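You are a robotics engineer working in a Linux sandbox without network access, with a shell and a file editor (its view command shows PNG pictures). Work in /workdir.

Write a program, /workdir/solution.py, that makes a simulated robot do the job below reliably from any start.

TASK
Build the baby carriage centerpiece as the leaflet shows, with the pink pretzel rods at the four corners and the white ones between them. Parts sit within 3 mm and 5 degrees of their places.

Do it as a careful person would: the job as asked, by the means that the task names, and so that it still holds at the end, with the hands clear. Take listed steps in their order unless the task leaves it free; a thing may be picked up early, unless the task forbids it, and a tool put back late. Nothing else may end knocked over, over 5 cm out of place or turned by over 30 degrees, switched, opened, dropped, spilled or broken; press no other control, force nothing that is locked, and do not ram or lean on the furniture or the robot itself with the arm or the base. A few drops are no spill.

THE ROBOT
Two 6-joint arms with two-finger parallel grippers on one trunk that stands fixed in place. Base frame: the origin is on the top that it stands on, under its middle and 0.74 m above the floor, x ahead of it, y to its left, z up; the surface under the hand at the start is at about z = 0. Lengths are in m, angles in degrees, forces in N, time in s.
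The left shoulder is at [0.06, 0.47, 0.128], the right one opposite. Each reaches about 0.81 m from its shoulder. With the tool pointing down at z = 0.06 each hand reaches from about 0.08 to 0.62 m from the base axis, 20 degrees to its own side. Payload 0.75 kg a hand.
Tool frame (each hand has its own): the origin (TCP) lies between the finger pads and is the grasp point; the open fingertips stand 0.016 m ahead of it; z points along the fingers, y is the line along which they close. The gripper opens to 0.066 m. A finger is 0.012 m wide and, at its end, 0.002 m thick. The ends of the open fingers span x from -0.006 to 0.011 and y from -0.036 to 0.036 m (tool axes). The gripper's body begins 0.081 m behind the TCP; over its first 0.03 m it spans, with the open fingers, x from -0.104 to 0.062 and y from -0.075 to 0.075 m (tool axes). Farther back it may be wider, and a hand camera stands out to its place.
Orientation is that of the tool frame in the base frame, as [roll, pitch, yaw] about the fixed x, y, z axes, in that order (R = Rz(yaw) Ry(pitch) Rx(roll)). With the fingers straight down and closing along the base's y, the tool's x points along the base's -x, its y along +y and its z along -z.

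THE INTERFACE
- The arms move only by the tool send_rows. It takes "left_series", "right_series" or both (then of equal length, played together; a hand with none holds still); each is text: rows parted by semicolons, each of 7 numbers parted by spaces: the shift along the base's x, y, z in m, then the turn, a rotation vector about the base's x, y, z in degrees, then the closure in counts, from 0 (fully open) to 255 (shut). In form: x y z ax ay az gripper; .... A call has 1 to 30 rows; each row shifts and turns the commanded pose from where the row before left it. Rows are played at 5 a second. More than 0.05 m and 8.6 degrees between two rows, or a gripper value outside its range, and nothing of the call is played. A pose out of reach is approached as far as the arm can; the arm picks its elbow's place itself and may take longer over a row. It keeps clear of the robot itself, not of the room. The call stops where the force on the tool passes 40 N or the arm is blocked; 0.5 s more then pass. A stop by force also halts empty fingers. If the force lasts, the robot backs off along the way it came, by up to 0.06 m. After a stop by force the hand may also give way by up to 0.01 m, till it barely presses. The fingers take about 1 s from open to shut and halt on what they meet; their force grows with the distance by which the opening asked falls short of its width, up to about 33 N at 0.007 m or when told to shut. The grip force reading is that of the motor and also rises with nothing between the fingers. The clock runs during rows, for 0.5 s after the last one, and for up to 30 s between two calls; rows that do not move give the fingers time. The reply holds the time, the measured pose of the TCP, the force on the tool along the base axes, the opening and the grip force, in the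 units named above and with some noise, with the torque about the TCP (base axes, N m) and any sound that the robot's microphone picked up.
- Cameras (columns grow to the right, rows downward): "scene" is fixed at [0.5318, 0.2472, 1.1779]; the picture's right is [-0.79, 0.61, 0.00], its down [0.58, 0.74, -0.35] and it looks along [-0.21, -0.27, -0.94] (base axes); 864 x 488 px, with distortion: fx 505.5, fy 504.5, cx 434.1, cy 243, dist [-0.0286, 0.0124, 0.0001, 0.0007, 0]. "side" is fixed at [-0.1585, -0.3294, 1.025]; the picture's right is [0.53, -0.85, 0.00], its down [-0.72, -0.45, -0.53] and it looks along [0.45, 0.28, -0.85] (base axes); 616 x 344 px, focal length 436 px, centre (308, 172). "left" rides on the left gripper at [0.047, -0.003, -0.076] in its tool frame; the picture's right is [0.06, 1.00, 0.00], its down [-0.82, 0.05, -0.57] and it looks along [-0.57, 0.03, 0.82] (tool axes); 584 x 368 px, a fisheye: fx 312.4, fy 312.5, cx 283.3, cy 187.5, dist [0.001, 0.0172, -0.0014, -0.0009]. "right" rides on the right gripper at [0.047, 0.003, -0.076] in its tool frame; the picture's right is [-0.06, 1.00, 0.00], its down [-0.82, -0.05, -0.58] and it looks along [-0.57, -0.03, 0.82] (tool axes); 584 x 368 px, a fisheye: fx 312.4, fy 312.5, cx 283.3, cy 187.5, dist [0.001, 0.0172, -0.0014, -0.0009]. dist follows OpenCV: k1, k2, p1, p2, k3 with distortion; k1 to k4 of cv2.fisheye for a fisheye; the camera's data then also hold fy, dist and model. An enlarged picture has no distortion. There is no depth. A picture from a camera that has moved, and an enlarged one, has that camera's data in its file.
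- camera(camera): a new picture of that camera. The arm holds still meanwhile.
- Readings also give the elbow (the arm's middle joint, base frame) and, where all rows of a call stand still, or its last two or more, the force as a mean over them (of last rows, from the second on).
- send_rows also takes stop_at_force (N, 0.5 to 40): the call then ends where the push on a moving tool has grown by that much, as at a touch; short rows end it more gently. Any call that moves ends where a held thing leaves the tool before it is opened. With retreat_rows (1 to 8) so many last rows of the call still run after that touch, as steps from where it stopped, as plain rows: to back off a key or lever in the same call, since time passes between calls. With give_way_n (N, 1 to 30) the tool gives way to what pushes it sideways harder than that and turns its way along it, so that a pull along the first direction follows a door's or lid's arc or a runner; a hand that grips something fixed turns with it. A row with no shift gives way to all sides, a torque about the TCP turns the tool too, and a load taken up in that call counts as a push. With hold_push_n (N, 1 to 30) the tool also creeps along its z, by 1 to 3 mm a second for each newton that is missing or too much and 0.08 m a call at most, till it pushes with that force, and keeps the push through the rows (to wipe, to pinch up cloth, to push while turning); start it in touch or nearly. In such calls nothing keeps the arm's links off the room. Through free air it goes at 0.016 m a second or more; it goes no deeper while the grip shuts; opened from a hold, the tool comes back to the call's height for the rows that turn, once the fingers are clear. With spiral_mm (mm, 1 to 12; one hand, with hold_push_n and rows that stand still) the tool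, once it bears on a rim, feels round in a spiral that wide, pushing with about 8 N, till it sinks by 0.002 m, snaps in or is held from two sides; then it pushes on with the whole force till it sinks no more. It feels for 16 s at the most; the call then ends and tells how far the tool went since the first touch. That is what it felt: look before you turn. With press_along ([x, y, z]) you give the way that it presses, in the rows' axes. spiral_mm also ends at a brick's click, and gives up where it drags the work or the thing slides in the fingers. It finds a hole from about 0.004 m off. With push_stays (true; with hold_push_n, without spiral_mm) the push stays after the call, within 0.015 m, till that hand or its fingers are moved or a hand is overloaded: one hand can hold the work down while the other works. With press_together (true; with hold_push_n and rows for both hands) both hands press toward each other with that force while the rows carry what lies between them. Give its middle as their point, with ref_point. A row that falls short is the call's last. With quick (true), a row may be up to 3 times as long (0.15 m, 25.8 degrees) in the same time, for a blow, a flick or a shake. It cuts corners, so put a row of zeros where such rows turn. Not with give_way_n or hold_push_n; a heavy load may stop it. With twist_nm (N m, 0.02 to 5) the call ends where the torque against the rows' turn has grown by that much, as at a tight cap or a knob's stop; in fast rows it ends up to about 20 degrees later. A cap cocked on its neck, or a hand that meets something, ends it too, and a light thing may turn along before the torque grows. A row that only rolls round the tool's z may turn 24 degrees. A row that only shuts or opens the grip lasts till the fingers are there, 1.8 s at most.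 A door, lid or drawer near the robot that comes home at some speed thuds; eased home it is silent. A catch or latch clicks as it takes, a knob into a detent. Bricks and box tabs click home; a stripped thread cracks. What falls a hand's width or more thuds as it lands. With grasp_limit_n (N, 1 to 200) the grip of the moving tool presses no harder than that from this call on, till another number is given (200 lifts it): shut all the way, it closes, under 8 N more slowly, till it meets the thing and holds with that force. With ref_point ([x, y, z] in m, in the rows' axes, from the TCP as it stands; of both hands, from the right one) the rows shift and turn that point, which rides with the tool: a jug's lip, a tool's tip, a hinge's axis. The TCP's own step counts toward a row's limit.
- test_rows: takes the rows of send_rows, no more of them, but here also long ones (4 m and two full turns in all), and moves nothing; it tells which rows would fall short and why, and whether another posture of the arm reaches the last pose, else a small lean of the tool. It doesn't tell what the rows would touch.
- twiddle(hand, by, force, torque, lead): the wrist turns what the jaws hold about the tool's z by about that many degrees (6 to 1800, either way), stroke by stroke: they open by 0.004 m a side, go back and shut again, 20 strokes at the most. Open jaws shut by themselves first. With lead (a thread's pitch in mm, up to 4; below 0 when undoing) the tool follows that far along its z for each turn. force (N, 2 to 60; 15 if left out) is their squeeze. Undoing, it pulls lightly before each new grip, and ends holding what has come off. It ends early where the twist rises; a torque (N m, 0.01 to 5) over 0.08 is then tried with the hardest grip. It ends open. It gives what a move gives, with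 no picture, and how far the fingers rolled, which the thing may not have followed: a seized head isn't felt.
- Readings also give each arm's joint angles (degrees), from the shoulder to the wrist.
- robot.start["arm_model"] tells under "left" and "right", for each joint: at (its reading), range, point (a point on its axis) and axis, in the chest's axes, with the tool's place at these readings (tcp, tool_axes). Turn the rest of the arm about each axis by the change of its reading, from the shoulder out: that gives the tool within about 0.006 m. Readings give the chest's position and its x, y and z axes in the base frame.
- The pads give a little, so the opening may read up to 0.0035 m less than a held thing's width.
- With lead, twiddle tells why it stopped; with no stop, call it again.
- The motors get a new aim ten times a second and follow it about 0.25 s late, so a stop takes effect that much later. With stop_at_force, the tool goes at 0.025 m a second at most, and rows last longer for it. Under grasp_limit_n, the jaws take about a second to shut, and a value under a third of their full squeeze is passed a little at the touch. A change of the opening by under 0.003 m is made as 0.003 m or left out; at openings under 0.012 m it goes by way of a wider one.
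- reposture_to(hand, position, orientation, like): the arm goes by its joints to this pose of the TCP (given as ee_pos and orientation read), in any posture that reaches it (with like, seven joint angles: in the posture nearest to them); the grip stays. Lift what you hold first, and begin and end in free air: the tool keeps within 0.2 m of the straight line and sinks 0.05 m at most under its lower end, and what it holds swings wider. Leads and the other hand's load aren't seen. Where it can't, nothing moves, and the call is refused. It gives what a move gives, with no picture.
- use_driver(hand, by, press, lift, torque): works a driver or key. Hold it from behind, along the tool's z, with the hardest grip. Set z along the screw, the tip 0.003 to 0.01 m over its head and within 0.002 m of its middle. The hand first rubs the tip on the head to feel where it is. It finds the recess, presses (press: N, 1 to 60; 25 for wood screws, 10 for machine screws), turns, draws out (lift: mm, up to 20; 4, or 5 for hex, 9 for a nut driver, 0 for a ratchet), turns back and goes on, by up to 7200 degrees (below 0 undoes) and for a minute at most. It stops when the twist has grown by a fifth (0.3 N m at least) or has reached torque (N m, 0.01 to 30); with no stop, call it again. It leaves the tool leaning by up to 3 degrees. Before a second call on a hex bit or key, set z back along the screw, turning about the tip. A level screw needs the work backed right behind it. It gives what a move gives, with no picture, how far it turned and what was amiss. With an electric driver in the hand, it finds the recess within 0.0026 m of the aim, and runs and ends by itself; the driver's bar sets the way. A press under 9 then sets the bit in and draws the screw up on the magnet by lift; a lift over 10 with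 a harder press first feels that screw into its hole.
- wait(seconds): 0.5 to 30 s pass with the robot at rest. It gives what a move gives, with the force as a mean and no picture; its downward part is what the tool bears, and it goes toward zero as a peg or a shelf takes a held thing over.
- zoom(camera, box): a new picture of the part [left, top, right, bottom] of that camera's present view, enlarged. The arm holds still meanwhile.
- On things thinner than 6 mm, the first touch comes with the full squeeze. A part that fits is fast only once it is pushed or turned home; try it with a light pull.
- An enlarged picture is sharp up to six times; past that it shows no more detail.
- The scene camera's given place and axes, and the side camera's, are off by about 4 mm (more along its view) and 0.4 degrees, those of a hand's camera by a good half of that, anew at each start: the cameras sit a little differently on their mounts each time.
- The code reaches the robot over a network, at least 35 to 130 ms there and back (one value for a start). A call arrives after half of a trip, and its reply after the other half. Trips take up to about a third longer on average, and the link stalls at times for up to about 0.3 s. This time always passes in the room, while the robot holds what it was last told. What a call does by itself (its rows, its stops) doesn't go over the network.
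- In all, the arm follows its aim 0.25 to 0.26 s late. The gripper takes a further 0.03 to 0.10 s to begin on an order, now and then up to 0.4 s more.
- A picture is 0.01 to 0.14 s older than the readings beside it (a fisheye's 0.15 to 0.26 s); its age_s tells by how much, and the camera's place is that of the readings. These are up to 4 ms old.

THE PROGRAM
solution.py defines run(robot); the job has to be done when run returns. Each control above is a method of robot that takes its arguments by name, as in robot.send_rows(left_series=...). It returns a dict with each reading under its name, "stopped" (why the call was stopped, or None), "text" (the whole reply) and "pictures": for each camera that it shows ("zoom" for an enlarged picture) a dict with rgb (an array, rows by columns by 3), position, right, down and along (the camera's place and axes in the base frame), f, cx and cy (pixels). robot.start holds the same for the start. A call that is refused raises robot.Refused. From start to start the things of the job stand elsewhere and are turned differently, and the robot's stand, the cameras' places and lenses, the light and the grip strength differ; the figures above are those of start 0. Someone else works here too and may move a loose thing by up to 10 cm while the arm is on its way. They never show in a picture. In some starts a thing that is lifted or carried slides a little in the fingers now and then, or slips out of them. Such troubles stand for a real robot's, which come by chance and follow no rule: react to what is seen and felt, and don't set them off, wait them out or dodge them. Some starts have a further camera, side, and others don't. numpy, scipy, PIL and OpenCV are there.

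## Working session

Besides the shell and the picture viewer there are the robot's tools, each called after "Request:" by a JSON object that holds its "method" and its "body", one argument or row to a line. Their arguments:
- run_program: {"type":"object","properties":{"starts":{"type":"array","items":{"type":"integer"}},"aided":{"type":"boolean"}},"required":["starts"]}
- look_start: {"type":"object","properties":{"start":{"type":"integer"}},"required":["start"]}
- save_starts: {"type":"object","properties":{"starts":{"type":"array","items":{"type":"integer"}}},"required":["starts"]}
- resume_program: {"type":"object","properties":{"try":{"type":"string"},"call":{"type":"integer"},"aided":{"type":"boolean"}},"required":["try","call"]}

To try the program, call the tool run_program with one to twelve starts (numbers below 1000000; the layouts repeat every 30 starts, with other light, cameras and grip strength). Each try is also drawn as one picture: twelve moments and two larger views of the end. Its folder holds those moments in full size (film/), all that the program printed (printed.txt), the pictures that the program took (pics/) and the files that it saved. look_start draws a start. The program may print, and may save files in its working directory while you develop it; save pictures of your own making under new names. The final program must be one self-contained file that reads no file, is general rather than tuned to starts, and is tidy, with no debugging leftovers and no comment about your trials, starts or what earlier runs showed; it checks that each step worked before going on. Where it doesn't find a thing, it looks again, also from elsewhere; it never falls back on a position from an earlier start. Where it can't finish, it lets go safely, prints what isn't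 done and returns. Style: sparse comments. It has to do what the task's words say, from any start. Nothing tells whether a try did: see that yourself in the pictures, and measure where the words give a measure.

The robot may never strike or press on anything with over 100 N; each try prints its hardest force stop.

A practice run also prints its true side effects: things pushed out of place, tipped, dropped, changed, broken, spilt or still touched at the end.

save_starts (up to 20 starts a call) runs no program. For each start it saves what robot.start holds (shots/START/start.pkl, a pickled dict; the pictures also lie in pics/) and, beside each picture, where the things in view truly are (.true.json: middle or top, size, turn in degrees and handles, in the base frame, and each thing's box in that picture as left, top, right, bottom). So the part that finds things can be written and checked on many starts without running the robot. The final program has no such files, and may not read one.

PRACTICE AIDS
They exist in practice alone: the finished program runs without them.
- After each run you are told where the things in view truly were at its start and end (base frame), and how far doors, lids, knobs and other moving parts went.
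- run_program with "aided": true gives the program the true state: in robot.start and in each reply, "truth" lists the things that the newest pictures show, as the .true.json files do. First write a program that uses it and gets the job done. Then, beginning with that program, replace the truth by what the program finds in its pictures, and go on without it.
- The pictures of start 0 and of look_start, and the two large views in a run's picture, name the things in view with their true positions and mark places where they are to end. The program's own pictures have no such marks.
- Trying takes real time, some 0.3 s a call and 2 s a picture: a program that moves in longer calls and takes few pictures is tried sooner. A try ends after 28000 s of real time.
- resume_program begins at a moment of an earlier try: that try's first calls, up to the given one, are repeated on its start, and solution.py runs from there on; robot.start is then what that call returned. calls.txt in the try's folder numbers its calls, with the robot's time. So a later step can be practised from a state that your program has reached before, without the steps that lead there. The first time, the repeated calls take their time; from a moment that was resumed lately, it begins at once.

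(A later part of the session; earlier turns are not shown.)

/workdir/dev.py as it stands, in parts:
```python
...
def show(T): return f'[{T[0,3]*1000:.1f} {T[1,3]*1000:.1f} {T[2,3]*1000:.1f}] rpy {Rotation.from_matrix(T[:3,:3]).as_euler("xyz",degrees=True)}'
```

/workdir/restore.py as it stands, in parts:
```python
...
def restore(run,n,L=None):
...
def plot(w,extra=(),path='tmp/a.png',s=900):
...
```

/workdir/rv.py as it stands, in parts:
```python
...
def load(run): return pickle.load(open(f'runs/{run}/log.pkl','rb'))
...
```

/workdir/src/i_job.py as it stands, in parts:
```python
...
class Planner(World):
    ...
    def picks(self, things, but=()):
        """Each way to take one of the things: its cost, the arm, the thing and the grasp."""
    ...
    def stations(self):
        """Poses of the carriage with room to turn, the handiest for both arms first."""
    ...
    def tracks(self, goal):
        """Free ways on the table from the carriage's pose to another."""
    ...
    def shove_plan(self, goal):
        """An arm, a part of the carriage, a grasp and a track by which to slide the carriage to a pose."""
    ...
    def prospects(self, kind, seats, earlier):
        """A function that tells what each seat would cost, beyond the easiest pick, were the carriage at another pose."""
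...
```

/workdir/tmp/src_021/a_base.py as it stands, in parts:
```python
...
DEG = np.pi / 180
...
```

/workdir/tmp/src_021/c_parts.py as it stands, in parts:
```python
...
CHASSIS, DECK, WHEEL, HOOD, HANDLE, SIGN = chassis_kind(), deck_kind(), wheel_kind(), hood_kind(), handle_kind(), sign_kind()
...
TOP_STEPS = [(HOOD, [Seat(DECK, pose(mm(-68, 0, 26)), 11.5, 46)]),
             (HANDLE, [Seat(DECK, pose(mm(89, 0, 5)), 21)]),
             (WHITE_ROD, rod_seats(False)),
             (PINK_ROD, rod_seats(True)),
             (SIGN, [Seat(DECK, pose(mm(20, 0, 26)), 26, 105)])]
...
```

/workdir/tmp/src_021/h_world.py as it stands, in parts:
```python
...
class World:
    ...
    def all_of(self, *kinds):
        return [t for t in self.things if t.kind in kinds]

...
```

Request:
{"method": "run_program", "body": {
  "starts": [60,62,63,65,70,71,72,73,75,76,77,78]
}}

```text
start 60: the program ran to its end; ended at 2088 s after 1237 calls; force stops 0; side effects: none; picture: runs/021_start60/film.png
truly, at the start (base frame, m): carriage chassis middle [0.307, -0.012, 0.056], turned -140.0 degrees; long side panel middle [0.338, 0.28, 0.035], turned -65.0 degrees; short end panel middle [0.27, 0.303, 0.035], turned -65.0 degrees; long side panel middle [0.385, 0.302, 0.035], turned -65.0 degrees; short end panel middle [0.312, 0.213, 0.035], turned -65.0 degrees; carriage wheel middle [0.186, 0.259, 0.035], turned -65.0 degrees; carriage wheel middle [0.223, 0.177, 0.035], turned -65.0 degrees; carriage wheel middle [0.226, 0.278, 0.035], turned -65.0 degrees; carriage wheel middle [0.264, 0.196, 0.035], turned -65.0 degrees; carriage deck middle [0.533, -0.305, 0.026], turned 126.0 degrees; carriage hood middle [0.319, -0.228, 0.03], turned -76.0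 degrees; carriage handle middle [0.12, -0.174, 0.005], turned -150.0 degrees; heart sign middle [0.373, -0.353, 0.113], turned -98.0 degrees; pink pretzel rod middle [0.28, -0.309, 0.073], turned -98.0 degrees; white pretzel rod middle [0.324, -0.316, 0.073], turned -98.0 degrees; pink pretzel rod middle [0.318, -0.355, 0.073], turned -98.0 degrees
truly, at the end (base frame, m): carriage chassis middle [0.224, -0.028, 0.056], turned 11.0 degrees; long side panel middle [0.232, -0.066, 0.072], turned 11.0 degrees; short end panel middle [0.14, -0.045, 0.072], turned 101.0 degrees; long side panel middle [0.217, 0.01, 0.072], turned 11.0 degrees; short end panel middle [0.309, -0.011, 0.072], turned 102.0 degrees; carriage wheel middle [0.18, -0.095, 0.029], turned 11.0 degrees; carriage wheel middle [0.29, -0.073, 0.029], turned -170.0 degrees; carriage wheel middle [0.158, 0.016, 0.029], turned 11.0 degrees; carriage wheel middle [0.268, 0.039, 0.029], turned -168.0 degrees; carriage deck middle [0.224, -0.029, 0.126], turned -169.0 degrees; carriage hood middle [0.291, -0.015, 0.156], turned -169.0 degrees; carriage handle middle [0.123, -0.049, 0.144], turned -169.0 degrees; heart sign middle [0.205, -0.032, 0.211], turned -169.0 degrees; pink pretzel rod middle [0.174, -0.073, 0.171], turned 148.0 degrees; white pretzel rod middle [0.211, -0.066, 0.171], turned -34.0 degrees; pink pretzel rod middle [0.16, -0.007, 0.171], turned -3.0 degrees
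The carriage is built.
real 3754s cpu 303s calls 1237

start 62: the program ran to its end; ended at 2151 s after 1270 calls; force stops 0; side effects: none; picture: runs/021_start62/film.png
truly, at the start (base frame, m): carriage chassis middle [0.281, -0.009, 0.056], turned -131.0 degrees; long side panel middle [0.341, 0.262, 0.035], turned -89.0 degrees; short end panel middle [0.288, 0.311, 0.035], turned -89.0 degrees; long side panel middle [0.393, 0.263, 0.035], turned -89.0 degrees; short end panel middle [0.29, 0.211, 0.035], turned -89.0 degrees; carriage wheel middle [0.193, 0.303, 0.035], turned -89.0 degrees; carriage wheel middle [0.195, 0.213, 0.035], turned -89.0 degrees; carriage wheel middle [0.238, 0.304, 0.035], turned -89.0 degrees; carriage wheel middle [0.24, 0.214, 0.035], turned -89.0 degrees; carriage deck middle [0.609, -0.362, 0.026], turned -152.0 degrees; carriage hood middle [0.4, -0.192, 0.03], turned -85.0 degrees; carriage handle middle [0.227, -0.197, 0.005], turned -104.0 degrees; heart sign middle [0.339, -0.376, 0.113], turned -96.0 degrees; pink pretzel rod middle [0.243, -0.338, 0.073], turned -94.0 degrees; white pretzel rod middle [0.291, -0.339, 0.073], turned -95.0 degrees; pink pretzel rod middle [0.284, -0.378, 0.073], turned -93.0 degrees
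truly, at the end (base frame, m): carriage chassis middle [0.222, -0.031, 0.056], turned -154.0 degrees; long side panel middle [0.206, 0.004, 0.072], turned 26.0 degrees; short end panel middle [0.299, 0.006, 0.072], turned -64.0 degrees; long side panel middle [0.239, -0.067, 0.072], turned -154.0 degrees; short end panel middle [0.145, -0.069, 0.072], turned -64.0 degrees; carriage wheel middle [0.297, -0.057, 0.029], turned -154.0 degrees; carriage wheel middle [0.147, -0.005, 0.029], turned -154.0 degrees; carriage wheel middle [0.197, -0.106, 0.029], turned -154.0 degrees; carriage wheel middle [0.248, 0.044, 0.029], turned 26.0 degrees; carriage deck middle [0.222, -0.032, 0.126], turned 26.0 degrees; carriage hood middle [0.162, -0.063, 0.156], turned 26.0 degrees; carriage handle middle [0.315, 0.014, 0.144], turned 26.0 degrees; heart sign middle [0.241, -0.026, 0.211], turned 26.0 degrees; pink pretzel rod middle [0.192, -0.01, 0.171], turned -167.0 degrees; white pretzel rod middle [0.207, -0.04, 0.171], turned 26.0 degrees; pink pretzel rod middle [0.222, -0.07, 0.171], turned 0.0 degrees
The carriage is built.
real 3993s cpu 402s calls 1270

start 63: the program ran to its end; ended at 1922 s after 1243 calls; force stops 0; side effects: none; picture: runs/021_start63/film.png
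truly, at the start (base frame, m): carriage chassis middle [0.316, -0.039, 0.056], turned 140.0 degrees; long side panel middle [0.296, 0.247, 0.035], turned -77.0 degrees; short end panel middle [0.234, 0.284, 0.035], turned -77.0 degrees; long side panel middle [0.347, 0.258, 0.035], turned -77.0 degrees; short end panel middle [0.257, 0.186, 0.035], turned -77.0 degrees; carriage wheel middle [0.143, 0.257, 0.035], turned -77.0 degrees; carriage wheel middle [0.163, 0.17, 0.035], turned -77.0 degrees; carriage wheel middle [0.186, 0.268, 0.035], turned -77.0 degrees; carriage wheel middle [0.207, 0.18, 0.035], turned -77.0 degrees; carriage deck middle [0.497, -0.265, 0.026], turned -163.0 degrees; carriage hood middle [0.319, -0.233, 0.03], turned -94.0 degrees; carriage handle middle [0.412, -0.447, 0.005], turned 35.0 degrees; heart sign middle [0.302, -0.341, 0.113], turned -90.0 degrees; pink pretzel rod middle [0.203, -0.311, 0.073], turned -90.0 degrees; white pretzel rod middle [0.247, -0.311, 0.073], turned -90.0 degrees; pink pretzel rod middle [0.247, -0.351, 0.073], turned -90.0 degrees
truly, at the end (base frame, m): carriage chassis middle [0.178, -0.041, 0.056], turned 26.0 degrees; long side panel middle [0.196, -0.075, 0.072], turned -154.0 degrees; short end panel middle [0.101, -0.079, 0.072], turned 117.0 degrees; long side panel middle [0.161, -0.005, 0.072], turned 26.0 degrees; short end panel middle [0.256, -0.003, 0.072], turned 116.0 degrees; carriage wheel middle [0.153, -0.116, 0.029], turned 26.0 degrees; carriage wheel middle [0.253, -0.067, 0.029], turned 26.0 degrees; carriage wheel middle [0.103, -0.015, 0.029], turned -154.0 degrees; carriage wheel middle [0.203, 0.035, 0.029], turned 26.0 degrees; carriage deck middle [0.177, -0.041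, 0.126], turned -154.0 degrees; carriage hood middle [0.238, -0.01, 0.156], turned -153.0 degrees; carriage handle middle [0.085, -0.087, 0.144], turned -154.0 degrees; heart sign middle [0.16, -0.049, 0.211], turned -154.0 degrees; pink pretzel rod middle [0.208, -0.064, 0.171], turned -124.0 degrees; white pretzel rod middle [0.193, -0.033, 0.171], turned 12.0 degrees; pink pretzel rod middle [0.141, -0.098, 0.171], turned -18.0 degrees
The carriage is built.
real 3793s cpu 307s calls 1243

start 65: the program ran to its end; ended at 2205 s after 1291 calls; force stops 0; side effects: none; picture: runs/021_start65/film.png
truly, at the start (base frame, m): carriage chassis middle [0.359, 0.054, 0.056], turned 97.0 degrees; long side panel middle [0.4, 0.315, 0.035], turned -114.0 degrees; short end panel middle [0.373, 0.382, 0.035], turned -114.0 degrees; long side panel middle [0.447, 0.294, 0.035], turned -114.0 degrees; short end panel middle [0.332, 0.291, 0.035], turned -114.0 degrees; carriage wheel middle [0.284, 0.416, 0.035], turned -114.0 degrees; carriage wheel middle [0.247, 0.334, 0.035], turned -114.0 degrees; carriage wheel middle [0.325, 0.398, 0.035], turned -114.0 degrees; carriage wheel middle [0.288, 0.316, 0.035], turned -114.0 degrees; carriage deck middle [0.53, -0.302, 0.026], turned 179.0 degrees; carriage hood middle [0.296, -0.129, 0.03], turned -125.0 degrees; carriage handle middle [0.122, -0.175, 0.005], turned -27.0 degrees; heart sign middle [0.34, -0.281, 0.113], turned -92.0 degrees; pink pretzel rod middle [0.243, -0.247, 0.073], turned -92.0 degrees; white pretzel rod middle [0.287, -0.249, 0.073], turned -92.0 degrees; pink pretzel rod middle [0.285, -0.289, 0.073], turned -92.0 degrees
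truly, at the end (base frame, m): carriage chassis middle [0.268, -0.006, 0.056], turned -139.0 degrees; long side panel middle [0.293, -0.036, 0.072], turned 40.0 degrees; short end panel middle [0.203, -0.061, 0.072], turned 131.0 degrees; long side panel middle [0.242, 0.024, 0.072], turned 41.0 degrees; carriage wheel middle [0.273, 0.073, 0.029], turned 41.0 degrees; carriage wheel middle [0.188, 0.001, 0.029], turned 41.0 degrees; carriage wheel middle [0.262, -0.085, 0.029], turned -139.0 degrees; carriage wheel middle [0.348, -0.013, 0.029], turned -139.0 degrees; carriage deck middle [0.269, -0.006, 0.126], turned -139.0 degrees; carriage hood middle [0.321, 0.039, 0.156], turned -137.0 degrees; carriage handle middle [0.191, -0.074, 0.144], turned -139.0 degrees; heart sign middle [0.257, -0.019, 0.211], turned -139.0 degrees; pink pretzel rod middle [0.248, -0.07, 0.171], turned -169.0 degrees; white pretzel rod middle [0.277, -0.045, 0.171], turned -5.0 degrees; pink pretzel rod middle [0.203, -0.018, 0.171], turned 26.0 degrees; white pretzel rod middle [0.232, 0.007, 0.171], turned -49.0 degrees
The carriage is built.
real 3910s cpu 407s calls 1291

start 70: the program ran to its end; ended at 2060 s after 1165 calls; force stops 0; side effects: none; picture: runs/021_start70/film.png
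truly, at the start (base frame, m): carriage chassis middle [0.242, 0.009, 0.056], turned 86.0 degrees; long side panel middle [0.359, 0.302, 0.035], turned -82.0 degrees; short end panel middle [0.301, 0.344, 0.035], turned -82.0 degrees; long side panel middle [0.411, 0.308, 0.035], turned -82.0 degrees; short end panel middle [0.314, 0.245, 0.035], turned -82.0 degrees; carriage wheel middle [0.208, 0.327, 0.035], turned -82.0 degrees; carriage wheel middle [0.22, 0.238, 0.035], turned -82.0 degrees; carriage wheel middle [0.252, 0.333, 0.035], turned -82.0 degrees; carriage wheel middle [0.264, 0.244, 0.035], turned -82.0 degrees; carriage deck middle [0.415, -0.24, 0.026], turned -90.0 degrees; carriage hood middle [0.389, -0.042, 0.03], turned -122.0 degrees; carriage handle middle [0.312, -0.494, 0.005], turned 144.0 degrees; heart sign middle [0.313, -0.278, 0.113], turned -90.0 degrees; pink pretzel rod middle [0.215, -0.249, 0.073], turned -90.0 degrees; white pretzel rod middle [0.259, -0.248, 0.073], turned -90.0 degrees; pink pretzel rod middle [0.259, -0.288, 0.073], turned -90.0 degrees
truly, at the end (base frame, m): carriage chassis middle [0.224, -0.036, 0.056], turned 63.0 degrees; long side panel middle [0.189, -0.018, 0.072], turned -117.0 degrees; short end panel middle [0.263, 0.041, 0.072], turned 153.0 degrees; long side panel middle [0.259, -0.054, 0.072], turned -117.0 degrees; short end panel middle [0.185, -0.112, 0.072], turned 153.0 degrees; carriage wheel middle [0.299, -0.012, 0.029], turned -117.0 degrees; carriage wheel middle [0.147, -0.06, 0.029], turned 63.0 degrees; carriage wheel middle [0.199, 0.039, 0.029], turned 63.0 degrees; carriage wheel middle [0.248, -0.111, 0.029], turned -117.0 degrees; carriage deck middle [0.224, -0.036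, 0.126], turned 63.0 degrees; carriage hood middle [0.193, -0.095, 0.156], turned 64.0 degrees; carriage handle middle [0.272, 0.056, 0.144], turned 63.0 degrees; heart sign middle [0.232, -0.018, 0.211], turned -117.0 degrees; pink pretzel rod middle [0.187, -0.036, 0.171], turned 107.0 degrees; white pretzel rod middle [0.216, -0.052, 0.171], turned 63.0 degrees; pink pretzel rod middle [0.247, -0.067, 0.171], turned 33.0 degrees
The carriage is built.
real 3729s cpu 361s calls 1165

start 71: the program ran to its end; ended at 1810 s after 1028 calls; force stops 0; side effects: none; picture: runs/021_start71/film.png
truly, at the start (base frame, m): carriage chassis middle [0.229, 0.014, 0.056], turned 179.0 degrees; long side panel middle [0.314, 0.307, 0.035], turned -104.0 degrees; short end panel middle [0.276, 0.368, 0.035], turned -104.0 degrees; long side panel middle [0.364, 0.294, 0.035], turned -104.0 degrees; short end panel middle [0.251, 0.272, 0.035], turned -104.0 degrees; carriage wheel middle [0.183, 0.387, 0.035], turned -104.0 degrees; carriage wheel middle [0.16, 0.3, 0.035], turned -104.0 degrees; carriage wheel middle [0.226, 0.376, 0.035], turned -104.0 degrees; carriage wheel middle [0.204, 0.289, 0.035], turned -104.0 degrees; carriage deck middle [0.422, -0.324, 0.026], turned -18.0 degrees; carriage hood middle [0.3, -0.189, 0.03], turned -100.0 degrees; carriage handle middle [0.456, -0.081, 0.005], turned -104.0 degrees; heart sign middle [0.181, -0.197, 0.113], turned -90.0 degrees; pink pretzel rod middle [0.083, -0.167, 0.073], turned -90.0 degrees; white pretzel rod middle [0.127, -0.167, 0.073], turned -90.0 degrees; pink pretzel rod middle [0.127, -0.207, 0.073], turned -90.0 degrees
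truly, at the end (base frame, m): carriage chassis middle [0.295, -0.03, 0.056], turned 48.0 degrees; long side panel middle [0.324, -0.055, 0.072], turned 48.0 degrees; short end panel middle [0.352, 0.034, 0.072], turned 138.0 degrees; long side panel middle [0.266, -0.003, 0.072], turned -132.0 degrees; short end panel middle [0.238, -0.094, 0.072], turned 138.0 degrees; carriage wheel middle [0.291, 0.05, 0.029], turned 48.0 degrees; carriage wheel middle [0.299, -0.109, 0.029], turned -132.0 degrees; carriage wheel middle [0.375, -0.026, 0.029], turned -133.0 degrees; carriage wheel middle [0.215, -0.034, 0.029], turned 47.0 degrees; carriage deck middle [0.295, -0.03, 0.126], turned -132.0 degrees; carriage hood middle [0.341, 0.021, 0.156], turned -132.0 degrees; carriage handle middle [0.225, -0.107, 0.144], turned -132.0 degrees; heart sign middle [0.281, -0.045, 0.211], turned -132.0 degrees; pink pretzel rod middle [0.23, -0.05, 0.171], turned -148.0 degrees; white pretzel rod middle [0.256, -0.073, 0.171], turned -27.0 degrees; pink pretzel rod middle [0.281, -0.096, 0.171], turned 18.0 degrees
The carriage is built.
real 3389s cpu 251s calls 1028

start 72: the program ran to its end; ended at 2001 s after 1117 calls; force stops 0; side effects: none; picture: runs/021_start72/film.png
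truly, at the start (base frame, m): carriage chassis middle [0.311, -0.026, 0.056], turned 64.0 degrees; long side panel middle [0.326, 0.233, 0.035], turned -91.0 degrees; short end panel middle [0.274, 0.284, 0.035], turned -91.0 degrees; long side panel middle [0.378, 0.232, 0.035], turned -91.0 degrees; short end panel middle [0.273, 0.184, 0.035], turned -91.0 degrees; carriage wheel middle [0.179, 0.28, 0.035], turned -91.0 degrees; carriage wheel middle [0.178, 0.19, 0.035], turned -91.0 degrees; carriage wheel middle [0.224, 0.279, 0.035], turned -91.0 degrees; carriage wheel middle [0.223, 0.189, 0.035], turned -91.0 degrees; carriage deck middle [0.456, -0.399, 0.026], turned -73.0 degrees; carriage hood middle [0.235, -0.22, 0.03], turned -84.0 degrees; carriage handle middle [0.32, -0.506, 0.005], turned 166.0 degrees; heart sign middle [0.28, -0.336, 0.113], turned -64.0 degrees; pink pretzel rod middle [0.178, -0.351, 0.073], turned -64.0 degrees; white pretzel rod middle [0.218, -0.332, 0.073], turned -64.0 degrees; pink pretzel rod middle [0.235, -0.368, 0.073], turned -64.0 degrees
truly, at the end (base frame, m): carriage chassis middle [0.237, -0.055, 0.056], turned -135.0 degrees; long side panel middle [0.265, -0.083, 0.072], turned 45.0 degrees; short end panel middle [0.176, -0.116, 0.072], turned -45.0 degrees; long side panel middle [0.209, -0.028, 0.072], turned 45.0 degrees; short end panel middle [0.298, 0.005, 0.072], turned 135.0 degrees; carriage wheel middle [0.236, 0.024, 0.029], turned -135.0 degrees; carriage wheel middle [0.237, -0.135, 0.029], turned 45.0 degrees; carriage wheel middle [0.157, -0.056, 0.029], turned -135.0 degrees; carriage wheel middle [0.316, -0.055, 0.029], turned -135.0 degrees; carriage deck middle [0.237, -0.056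, 0.126], turned -135.0 degrees; carriage hood middle [0.285, -0.009, 0.156], turned -134.0 degrees; carriage handle middle [0.164, -0.13, 0.144], turned -135.0 degrees; heart sign middle [0.222, -0.071, 0.211], turned 45.0 degrees; pink pretzel rod middle [0.171, -0.074, 0.171], turned 1.0 degrees; white pretzel rod middle [0.249, -0.043, 0.171], turned 15.0 degrees; pink pretzel rod middle [0.219, -0.122, 0.171], turned 15.0 degrees
The carriage is built.
real 3480s cpu 316s calls 1117

start 73: the program ran to its end; ended at 1945 s after 1149 calls; force stops 0; side effects: none; picture: runs/021_start73/film.png
truly, at the start (base frame, m): carriage chassis middle [0.215, -0.028, 0.056], turned 175.0 degrees; long side panel middle [0.381, 0.24, 0.035], turned -112.0 degrees; short end panel middle [0.351, 0.306, 0.035], turned -112.0 degrees; long side panel middle [0.43, 0.221, 0.035], turned -112.0 degrees; short end panel middle [0.314, 0.213, 0.035], turned -112.0 degrees; carriage wheel middle [0.261, 0.336, 0.035], turned -112.0 degrees; carriage wheel middle [0.228, 0.253, 0.035], turned -112.0 degrees; carriage wheel middle [0.303, 0.32, 0.035], turned -112.0 degrees; carriage wheel middle [0.27, 0.236, 0.035], turned -112.0 degrees; carriage deck middle [0.507, -0.33, 0.026], turned 14.0 degrees; carriage hood middle [0.384, -0.115, 0.03], turned -85.0 degrees; carriage handle middle [0.211, -0.434, 0.019], turned 97.0 degrees; heart sign middle [0.344, -0.326, 0.113], turned -96.0 degrees; pink pretzel rod middle [0.249, -0.286, 0.073], turned -96.0 degrees; white pretzel rod middle [0.293, -0.29, 0.073], turned -96.0 degrees; pink pretzel rod middle [0.289, -0.33, 0.073], turned -96.0 degrees
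truly, at the end (base frame, m): carriage chassis middle [0.19, -0.036, 0.056], turned 46.0 degrees; long side panel middle [0.219, -0.063, 0.072], turned 46.0 degrees; short end panel middle [0.251, 0.025, 0.072], turned 136.0 degrees; long side panel middle [0.163, -0.009, 0.072], turned -134.0 degrees; short end panel middle [0.13, -0.097, 0.072], turned 136.0 degrees; carriage wheel middle [0.192, -0.116, 0.029], turned -134.0 degrees; carriage wheel middle [0.111, -0.037, 0.029], turned 46.0 degrees; carriage wheel middle [0.27, -0.036, 0.029], turned -134.0 degrees; carriage wheel middle [0.189, 0.043, 0.029], turned 46.0 degrees; carriage deck middle [0.189, -0.036, 0.126], turned -134.0 degrees; carriage hood middle [0.237, 0.012, 0.156], turned -135.0 degrees; carriage handle middle [0.117, -0.11, 0.144], turned -134.0 degrees; heart sign middle [0.175, -0.05, 0.211], turned 46.0 degrees; pink pretzel rod middle [0.124, -0.054, 0.171], turned 90.0 degrees; white pretzel rod middle [0.151, -0.026, 0.171], turned 1.0 degrees; pink pretzel rod middle [0.173, -0.101, 0.171], turned 16.0 degrees
The carriage is built.
real 3625s cpu 305s calls 1149

start 75: the program ran to its end; ended at 2073 s after 1247 calls; force stops 0; side effects: none; picture: runs/021_start75/film.png
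truly, at the start (base frame, m): carriage chassis middle [0.345, 0.008, 0.056], turned -78.0 degrees; long side panel middle [0.424, 0.292, 0.035], turned -101.0 degrees; short end panel middle [0.382, 0.351, 0.035], turned -101.0 degrees; long side panel middle [0.475, 0.283, 0.035], turned -101.0 degrees; short end panel middle [0.364, 0.253, 0.035], turned -101.0 degrees; carriage wheel middle [0.288, 0.364, 0.035], turned -101.0 degrees; carriage wheel middle [0.271, 0.275, 0.035], turned -101.0 degrees; carriage wheel middle [0.332, 0.355, 0.035], turned -101.0 degrees; carriage wheel middle [0.316, 0.267, 0.035], turned -101.0 degrees; carriage deck middle [0.511, -0.31, 0.026], turned -80.0 degrees; carriage hood middle [0.343, -0.188, 0.03], turned -87.0 degrees; carriage handle middle [0.504, -0.489, 0.005], turned 141.0 degrees; heart sign middle [0.313, -0.327, 0.113], turned -84.0 degrees; pink pretzel rod middle [0.212, -0.308, 0.073], turned -84.0 degrees; white pretzel rod middle [0.256, -0.303, 0.073], turned -84.0 degrees; pink pretzel rod middle [0.26, -0.343, 0.073], turned -84.0 degrees
truly, at the end (base frame, m): carriage chassis middle [0.22, -0.032, 0.056], turned -154.0 degrees; long side panel middle [0.204, 0.004, 0.072], turned -155.0 degrees; short end panel middle [0.298, 0.005, 0.072], turned -64.0 degrees; long side panel middle [0.237, -0.067, 0.072], turned -155.0 degrees; short end panel middle [0.142, -0.068, 0.072], turned -65.0 degrees; carriage wheel middle [0.194, -0.107, 0.029], turned -154.0 degrees; carriage wheel middle [0.295, -0.058, 0.029], turned -155.0 degrees; carriage wheel middle [0.247, 0.043, 0.029], turned 26.0 degrees; carriage wheel middle [0.146, -0.005, 0.029], turned -154.0 degrees; carriage deck middle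 [0.22, -0.032, 0.126], turned 26.0 degrees; carriage hood middle [0.159, -0.061, 0.156], turned 25.0 degrees; carriage handle middle [0.313, 0.014, 0.144], turned 26.0 degrees; heart sign middle [0.239, -0.025, 0.211], turned 24.0 degrees; pink pretzel rod middle [0.19, -0.009, 0.171], turned -162.0 degrees; white pretzel rod middle [0.204, -0.04, 0.171], turned 25.0 degrees; pink pretzel rod middle [0.219, -0.07, 0.171], turned -4.0 degrees
The carriage is built.
real 3790s cpu 321s calls 1247

start 76: the program ran to its end; ended at 1673 s after 999 calls; force stops 0; side effects: none; picture: runs/021_start76/film.png
truly, at the start (base frame, m): carriage chassis middle [0.304, 0.011, 0.056], turned 91.0 degrees; long side panel middle [0.35, 0.282, 0.035], turned -86.0 degrees; short end panel middle [0.294, 0.328, 0.035], turned -86.0 degrees; long side panel middle [0.401, 0.285, 0.035], turned -86.0 degrees; short end panel middle [0.301, 0.228, 0.035], turned -86.0 degrees; carriage wheel middle [0.2, 0.317, 0.035], turned -86.0 degrees; carriage wheel middle [0.206, 0.227, 0.035], turned -86.0 degrees; carriage wheel middle [0.245, 0.32, 0.035], turned -86.0 degrees; carriage wheel middle [0.251, 0.23, 0.035], turned -86.0 degrees; carriage deck middle [0.461, -0.333, 0.026], turned -104.0 degrees; carriage hood middle [0.363, -0.147, 0.03], turned -83.0 degrees; carriage handle middle [0.25, -0.199, 0.005], turned -95.0 degrees; heart sign middle [0.336, -0.367, 0.113], turned -93.0 degrees; pink pretzel rod middle [0.239, -0.332, 0.073], turned -93.0 degrees; white pretzel rod middle [0.283, -0.334, 0.073], turned -93.0 degrees; pink pretzel rod middle [0.281, -0.374, 0.073], turned -93.0 degrees
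truly, at the end (base frame, m): carriage chassis middle [0.257, -0.042, 0.056], turned -136.0 degrees; long side panel middle [0.284, -0.07, 0.072], turned 44.0 degrees; short end panel middle [0.195, -0.101, 0.072], turned 134.0 degrees; long side panel middle [0.23, -0.014, 0.072], turned 44.0 degrees; short end panel middle [0.32, 0.017, 0.072], turned 134.0 degrees; carriage wheel middle [0.178, -0.041, 0.029], turned 43.0 degrees; carriage wheel middle [0.256, -0.122, 0.029], turned 44.0 degrees; carriage wheel middle [0.259, 0.037, 0.029], turned 44.0 degrees; carriage wheel middle [0.338, -0.045, 0.029], turned -138.0 degrees; carriage deck middle [0.258, -0.042, 0.126], turned -136.0 degrees; carriage hood middle [0.306, 0.006, 0.156], turned -136.0 degrees; carriage handle middle [0.183, -0.113, 0.144], turned -136.0 degrees; heart sign middle [0.244, -0.055, 0.211], turned 44.0 degrees; pink pretzel rod middle [0.192, -0.057, 0.171], turned 89.0 degrees; white pretzel rod middle [0.267, -0.081, 0.171], turned -31.0 degrees; pink pretzel rod middle [0.239, -0.106, 0.171], turned 13.0 degrees
The carriage is built.
real 3134s cpu 269s calls 999

start 77: the program ran to its end; ended at 2000 s after 1146 calls; force stops 0; side effects: none; picture: runs/021_start77/film.png
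truly, at the start (base frame, m): carriage chassis middle [0.386, 0.003, 0.056], turned 99.0 degrees; long side panel middle [0.309, 0.271, 0.035], turned -112.0 degrees; short end panel middle [0.279, 0.336, 0.035], turned -112.0 degrees; long side panel middle [0.357, 0.252, 0.035], turned -112.0 degrees; short end panel middle [0.242, 0.243, 0.035], turned -112.0 degrees; carriage wheel middle [0.189, 0.367, 0.035], turned -112.0 degrees; carriage wheel middle [0.156, 0.283, 0.035], turned -112.0 degrees; carriage wheel middle [0.231, 0.35, 0.035], turned -112.0 degrees; carriage wheel middle [0.198, 0.266, 0.035], turned -112.0 degrees; carriage deck middle [0.55, -0.221, 0.026], turned 171.0 degrees; carriage hood middle [0.265, -0.174, 0.03], turned -64.0 degrees; carriage handle middle [0.119, -0.076, 0.005], turned -75.0 degrees; heart sign middle [0.292, -0.336, 0.113], turned -66.0 degrees; pink pretzel rod middle [0.19, -0.349, 0.073], turned -66.0 degrees; white pretzel rod middle [0.23, -0.331, 0.073], turned -66.0 degrees; pink pretzel rod middle [0.246, -0.367, 0.073], turned -66.0 degrees
truly, at the end (base frame, m): carriage chassis middle [0.274, -0.031, 0.056], turned 10.0 degrees; long side panel middle [0.268, 0.008, 0.072], turned -170.0 degrees; long side panel middle [0.28, -0.069, 0.072], turned -170.0 degrees; short end panel middle [0.19, -0.045, 0.072], turned -80.0 degrees; carriage wheel middle [0.209, 0.015, 0.029], turned 10.0 degrees; carriage wheel middle [0.339, -0.077, 0.029], turned -170.0 degrees; carriage wheel middle [0.32, 0.034, 0.029], turned 10.0 degrees; carriage wheel middle [0.229, -0.096, 0.029], turned -170.0 degrees; carriage deck middle [0.275, -0.03, 0.126], turned -170.0 degrees; carriage hood middle [0.265, -0.174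, 0.03], turned -64.0 degrees; carriage handle middle [0.173, -0.048, 0.144], turned -170.0 degrees; heart sign middle [0.256, -0.033, 0.211], turned 10.0 degrees; pink pretzel rod middle [0.212, -0.006, 0.171], turned -80.0 degrees; white pretzel rod middle [0.261, -0.067, 0.171], turned -20.0 degrees; pink pretzel rod middle [0.223, -0.073, 0.171], turned -35.0 degrees; white pretzel rod middle [0.249, 0.001, 0.171], turned -126.0 degrees
Stopped: there is no way to fit the hood.
Not in place: hood (1).
real 3591s cpu 266s calls 1146

start 78: the program ran to its end; ended at 1748 s after 1090 calls; force stops 0; side effects: none; picture: runs/021_start78/film.png
truly, at the start (base frame, m): carriage chassis middle [0.353, -0.003, 0.056], turned 51.0 degrees; long side panel middle [0.347, 0.292, 0.035], turned -93.0 degrees; short end panel middle [0.298, 0.345, 0.035], turned -93.0 degrees; long side panel middle [0.399, 0.289, 0.035], turned -93.0 degrees; short end panel middle [0.293, 0.245, 0.035], turned -93.0 degrees; carriage wheel middle [0.203, 0.345, 0.035], turned -93.0 degrees; carriage wheel middle [0.198, 0.255, 0.035], turned -93.0 degrees; carriage wheel middle [0.248, 0.342, 0.035], turned -93.0 degrees; carriage wheel middle [0.243, 0.253, 0.035], turned -93.0 degrees; carriage deck middle [0.511, -0.352, 0.026], turned -17.0 degrees; carriage hood middle [0.204, -0.187, 0.03], turned -75.0 degrees; carriage handle middle [0.255, -0.51, 0.005], turned 0.0 degrees; heart sign middle [0.31, -0.323, 0.113], turned -94.0 degrees; pink pretzel rod middle [0.214, -0.286, 0.073], turned -94.0 degrees; white pretzel rod middle [0.257, -0.289, 0.073], turned -94.0 degrees; pink pretzel rod middle [0.255, -0.329, 0.073], turned -94.0 degrees
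truly, at the end (base frame, m): carriage chassis middle [0.263, -0.035, 0.056], turned -136.0 degrees; long side panel middle [0.29, -0.064, 0.072], turned 44.0 degrees; short end panel middle [0.201, -0.094, 0.072], turned 134.0 degrees; long side panel middle [0.236, -0.006, 0.072], turned 44.0 degrees; short end panel middle [0.325, 0.024, 0.072], turned 134.0 degrees; carriage wheel middle [0.184, -0.033, 0.029], turned 43.0 degrees; carriage wheel middle [0.262, -0.114, 0.029], turned 44.0 degrees; carriage wheel middle [0.264, 0.045, 0.029], turned 45.0 degrees; carriage wheel middle [0.343, -0.037, 0.029], turned 42.0 degrees; carriage deck middle [0.263, -0.035, 0.126], turned -136.0 degrees; carriage hood middle [0.311, 0.013, 0.156], turned -136.0 degrees; carriage handle middle [0.189, -0.108, 0.144], turned -136.0 degrees; heart sign middle [0.249, -0.051, 0.211], turned -136.0 degrees; pink pretzel rod middle [0.196, -0.051, 0.171], turned 89.0 degrees; white pretzel rod middle [0.272, -0.074, 0.171], turned -16.0 degrees; pink pretzel rod middle [0.245, -0.101, 0.171], turned 14.0 degrees
The carriage is built.
real 3376s cpu 292s calls 1090
```

```bash
cd /workdir; for d in runs/021_*; do echo "== $d: $(grep -c ' shove ' $d/trace.txt) shoves, touch-ups: $(grep ' touch up ' $d/trace.txt | awk '{print $5}' | sort | uniq -c | tr -s ' \n' ' ') detours $(grep -c ' detour ' $d/trace.txt)"; grep -E "TROUBLE|STOPPED" $d/trace.txt | cut -c1-120; done; grep -E " (shove|plan|touch up|TROUBLE|detour|refind|census|moved) " runs/021_start77/trace.txt | awk '/plan wheel/{f=1} f' | cut -c1-190
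```

```text
== runs/021_start60: 4 shoves, touch-ups:  3 sign  detours 0
25 41s TROUBLE the chassis is not where it was
== runs/021_start62: 2 shoves, touch-ups:  2 sign 2 wheel  detours 0
28 59s TROUBLE the rod rack is not where it was
== runs/021_start63: 4 shoves, touch-ups:  detours 0
1065 1722s TROUBLE the sign does not go in
== runs/021_start65: 5 shoves, touch-ups:  4 sign 1 white  detours 0
== runs/021_start70: 6 shoves, touch-ups:  3 wheel  detours 0
27 46s TROUBLE the chassis is not where it was
== runs/021_start71: 2 shoves, touch-ups:  1 sign 1 wheel  detours 0
== runs/021_start72: 4 shoves, touch-ups:  1 sign 1 wheel  detours 1
== runs/021_start73: 3 shoves, touch-ups:  2 sign 1 wheel  detours 1
== runs/021_start75: 4 shoves, touch-ups:  2 sign 2 wheel  detours 0
253 STOPPED stopped in row 10 (right hand): the held thing left the tool; the commanded pose is now th
254 391s TROUBLE the deck slipped out of the fingers
== runs/021_start76: 4 shoves, touch-ups:  1 white  detours 0
26 44s TROUBLE the chassis is not where it was
== runs/021_start77: 4 shoves, touch-ups:  1 sign 3 wheel  detours 0
599 1055s TROUBLE there is no way to fit the hood
1123 1966s TROUBLE there is no way to fit the hood
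1132 1988s TROUBLE there is no way to fit the hood
1141 1988s TROUBLE there is no way to fit the hood
1146 1988s TROUBLE there is no way to fit the hood
== runs/021_start78: 3 shoves, touch-ups:  1 pink 2 sign  detours 0
287 468s plan wheel left 0.7 [56. 56. 30.] tilt 45.0
324 537s plan wheel left 1.16 [-56.  56.  30.] tilt 35.0
369 604s shove [ 0.27 -0.03] -171.0 left deck [12.   12.   12.   12.   12.    0.43  0.66  1.96  1.96  2.05  1.08  1.3   3.28  3.32  1.13] [ 2.96  3.32  2.96  3.32 12.    0.23  0.    0.    0.
400 692s touch up wheel 0.98 5.37 0.47
420 726s plan wheel left 2.77 [-56. -56.  30.] tilt 45.0
464 803s plan wheel left 3.13 [ 56. -56.  30.] tilt 35.0
504 881s touch up wheel 3.63 1.31 2.09
538 948s touch up wheel 3.07 2.75 2.47
599 1055s TROUBLE there is no way to fit the hood
603 1070s refind scene hood 0.63
603 1070s moved by [ 0.   -5.53 -4.03 -0.31 -0.    0.  ]
603 1070s shove [ 0.27 -0.03] -171.0 right deck [4.77 0.   0.   0.06 0.09 0.   0.05 0.18 0.82 0.3 ] [0.17 0.   0.   0.53 0.64 0.   0.25 0.26 0.9  0.78]
637 1144s plan handle right 1.76 [89.  0.  5.] tilt 28.0
691 1231s plan white rod right 0.07 [20. 34.  6.] tilt 15.0
727 1293s plan white rod right 0.07 [58.  0.  6.] tilt 15.0
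765 1360s plan white rod right 0.68 [-18.   0.   6.] tilt 15.0
804 1429s plan white rod right 0.72 [ 20. -34.   6.] tilt 30.0
844 1496s plan pink rod right 0.09 [58. 34.  6.] tilt 15.0
881 1566s plan pink rod right 0.38 [ 58. -34.   6.] tilt 15.0
921 1652s plan pink rod right 0.76 [-18.  34.   6.] tilt 15.0
962 1726s plan pink rod right 1.44 [-18. -34.   6.] tilt 30.0
1008 1801s plan sign right 0.79 [20.  0. 26.] tilt 60.0
1095 1923s touch up sign 0.16 -0.24 0.95
1123 1966s TROUBLE there is no way to fit the hood
1132 1988s refind scene hood 0.62
1132 1988s moved by [ 0.01  3.67 -4.8   0.51 -0.    0.  ]
1132 1988s TROUBLE there is no way to fit the hood
1141 1988s refind scene hood 0.52
1141 1988s moved by [  1.98  -0.66 -27.87  -5.67  -6.34  87.09]
1141 1988s TROUBLE there is no way to fit the hood
1146 1988s refind scene hood 0.58
1146 1988s moved by [ -4.22  -1.99  27.92   5.43   6.57 -87.06]
1146 1988s TROUBLE there is no way to fit the hood
```

View /workdir/runs/021_start77/film.png

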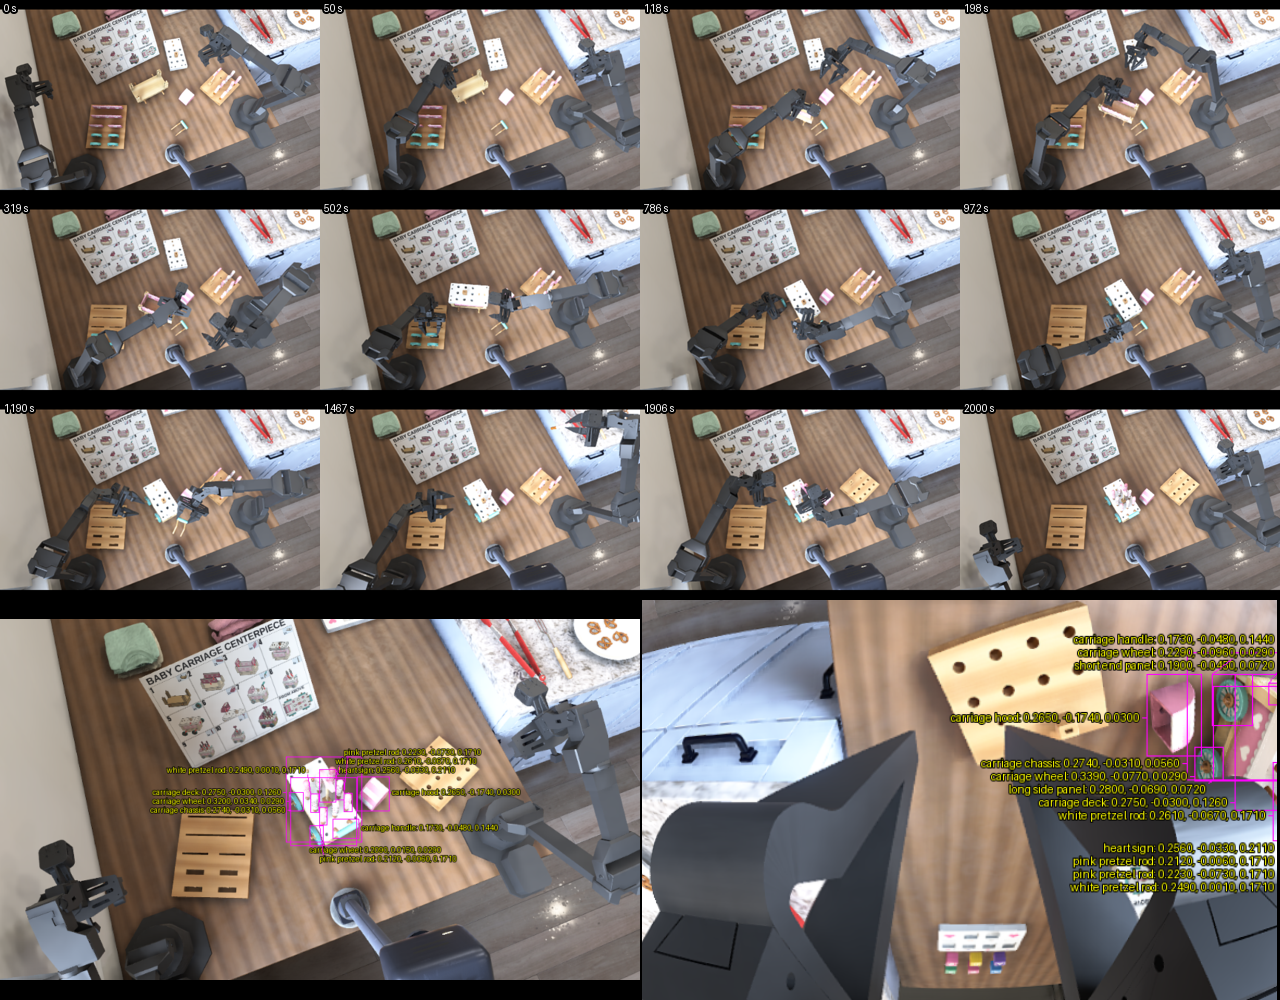

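```bash
cd /workdir && sed -n '/^def hood_kind/,/^def handle_kind/p' src/c_parts.py; sed -n '/^def pinches/,/^def chassis_kind/p' src/c_parts.py | head -40; cat > tmp/t61.py <<'E'
import sys; sys.path.insert(0,'tmp')
from t54 import *
run='021_start77';L=load(run)
w=restore(run,598,L)
for t in w.things:
    if not t.parent: print(t.kind.name,show(t.T))
h=w.all_of(HOOD)[0]
print('picks now',[(round(c,1),a.side) for c,a,_,g in w.picks([h])][:8])
P=w.picks([h],w.carriage);print('picks w/o carriage',len(P),[(round(c,1),a.side,round(np.arccos(-g.T[2,2])/DEG)) for c,a,_,g in P][:12])
pr=w.prospects(HOOD,TOP_STEPS[0][1],[])
S=w.stations()
for k,T in enumerate(S):
    c=pr(T)
    if c[0]<12: print(k,show(T),c,bool(w.shove_plan(T)),len(list(w.tracks(T))))
print(sorted({(round(T[0,3],2),round(T[1,3],2)) for T in S}))
cv2.imwrite('tmp/a.png',plot(w))
E
rm -f tmp/a.png; ./py tmp/t61.py
```

```text
def hood_kind():
    s = Shape()

    def arc(r, a):
        return np.c_[0.03 - r * np.sin(a), r * np.cos(a)]

    for y in (mm(-28.7, -24.9), mm(24.9, 28.7)):
        s.prism(np.r_[mm((30, 0)), arc(0.0599, np.linspace(0, np.pi / 2, 9))], *y, PINK, UPRIGHT, creases=False)
        s.lines += [(mm(30, v, 0), mm(30, v, 60), 1) for v in y / MM]
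    a = np.linspace(0, 82, 6) * DEG
    for i in range(5):
        s.prism(np.r_[arc(0.06, a[i:i + 2]), arc(0.056, a[i:i + 2][::-1])], -0.0249, 0.0249, PINK if i % 2 else WHITE, UPRIGHT)
    s.box(mm(-30, 30), mm(-24.9, 24.9), mm(0, 8.1), PINK).hole(mm(16, 0, 8.1), EZ, 0.005)
    grasps = pinches((7, 0, 26), EY, -EZ, 58, leanings(0, 15, 30, 45))
    spare = [g for point, depth in (((7, 0, 26), 8), ((14, 0, 44), 6), ((-12, 0, 16), 6))
             for g in pinches(point, EY, -EZ, 58, leanings(0, 15, 30, 45, 60, 75, 90), cost=1, depth=depth)]
    return Kind('hood', s, [(-30, 30, -29, 29, 0, 35), (-18, 30, -29, 29, 35, 60)], grasps, tips=[(-12, 0, 0), (16, 0, 0)],
                rests=[np.eye(4), shift(z=0.03) @ turn(EY, np.pi / 2)], spare=spare)


def handle_kind():
def pinches(point, closing, along, width, tilts, cost=0.0, best=0, depth=8, play=15):
    """Grasps that close along one axis, the tool leaning about it; the tips go depth mm beyond the point."""
    return [Grasp(tool_pose(mm(*point), rot(np.multiply(closing, t * DEG)) @ along, np.multiply(closing, s))
                  @ pose(-mm(3.5, 0, 16 - depth)), width * MM, cost + ((abs(t) - best) / 45) ** 2, play * MM)
            for t in tilts for s in SIDES]


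def leanings(*angles):
    return sorted({s * a for a in angles for s in SIDES})


def around(axis, step):
    return [turn(axis, a * DEG) for a in range(step, 360, step)]


def peg(shape, foot, tip, r, chamfer):
    foot, tip = mm(*foot), mm(*tip)
    neck = tip - unit(tip - foot) * chamfer * MM
    shape.tube(foot, neck, r * MM, DOWEL).tube(neck, tip, r * MM, DOWEL, rings=(0, 1), r_end=(r - chamfer) * MM)


def slotted_block(shape, x, low, top):
    shape.box(mm(x - 11, x + 11), mm(-9, 9), mm(low, top), DOWEL)
    shape.box(mm(x - 4.5, x + 4.5), mm(-2.5, 2.5), mm(top - 0.1, top + 0.02), DARK)


def chassis_kind():
kitchen [0.0 -2.0 0.0] rpy [0. 0. 0.]
chassis [271.2 -54.5 0.0] rpy [   0.08    0.   -161.8 ]
panel rack [329.7 262.3 0.0] rpy [  -0.15    0.13 -111.86]
rod rack [291.2 -337.7 -0.2] rpy [  0.18  -0.22 -65.98]
leaflet [562.9 72.0 6.4] rpy [-0.36 -1.26  7.88]
hood [605.9 -52.5 30.0] rpy [-106.46   90.    -99.4 ]
handle [107.6 -34.1 3.9] rpy [ -0.93  69.87 -76.54]
picks now []
picks w/o carriage 0 []
[(np.float64(0.23), np.float64(0.04)), (np.float64(0.25), np.float64(-0.0)), (np.float64(0.27), np.float64(-0.03)), (np.float64(0.27), np.float64(0.03)), (np.float64(0.29), np.float64(-0.0)), (np.float64(0.3), np.float64(-0.05)), (np.float64(0.32), np.float64(-0.02)), (np.float64(0.32), np.float64(0.02)), (np.float64(0.35), np.float64(-0.04)), (np.float64(0.35), np.float64(-0.0))]
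```

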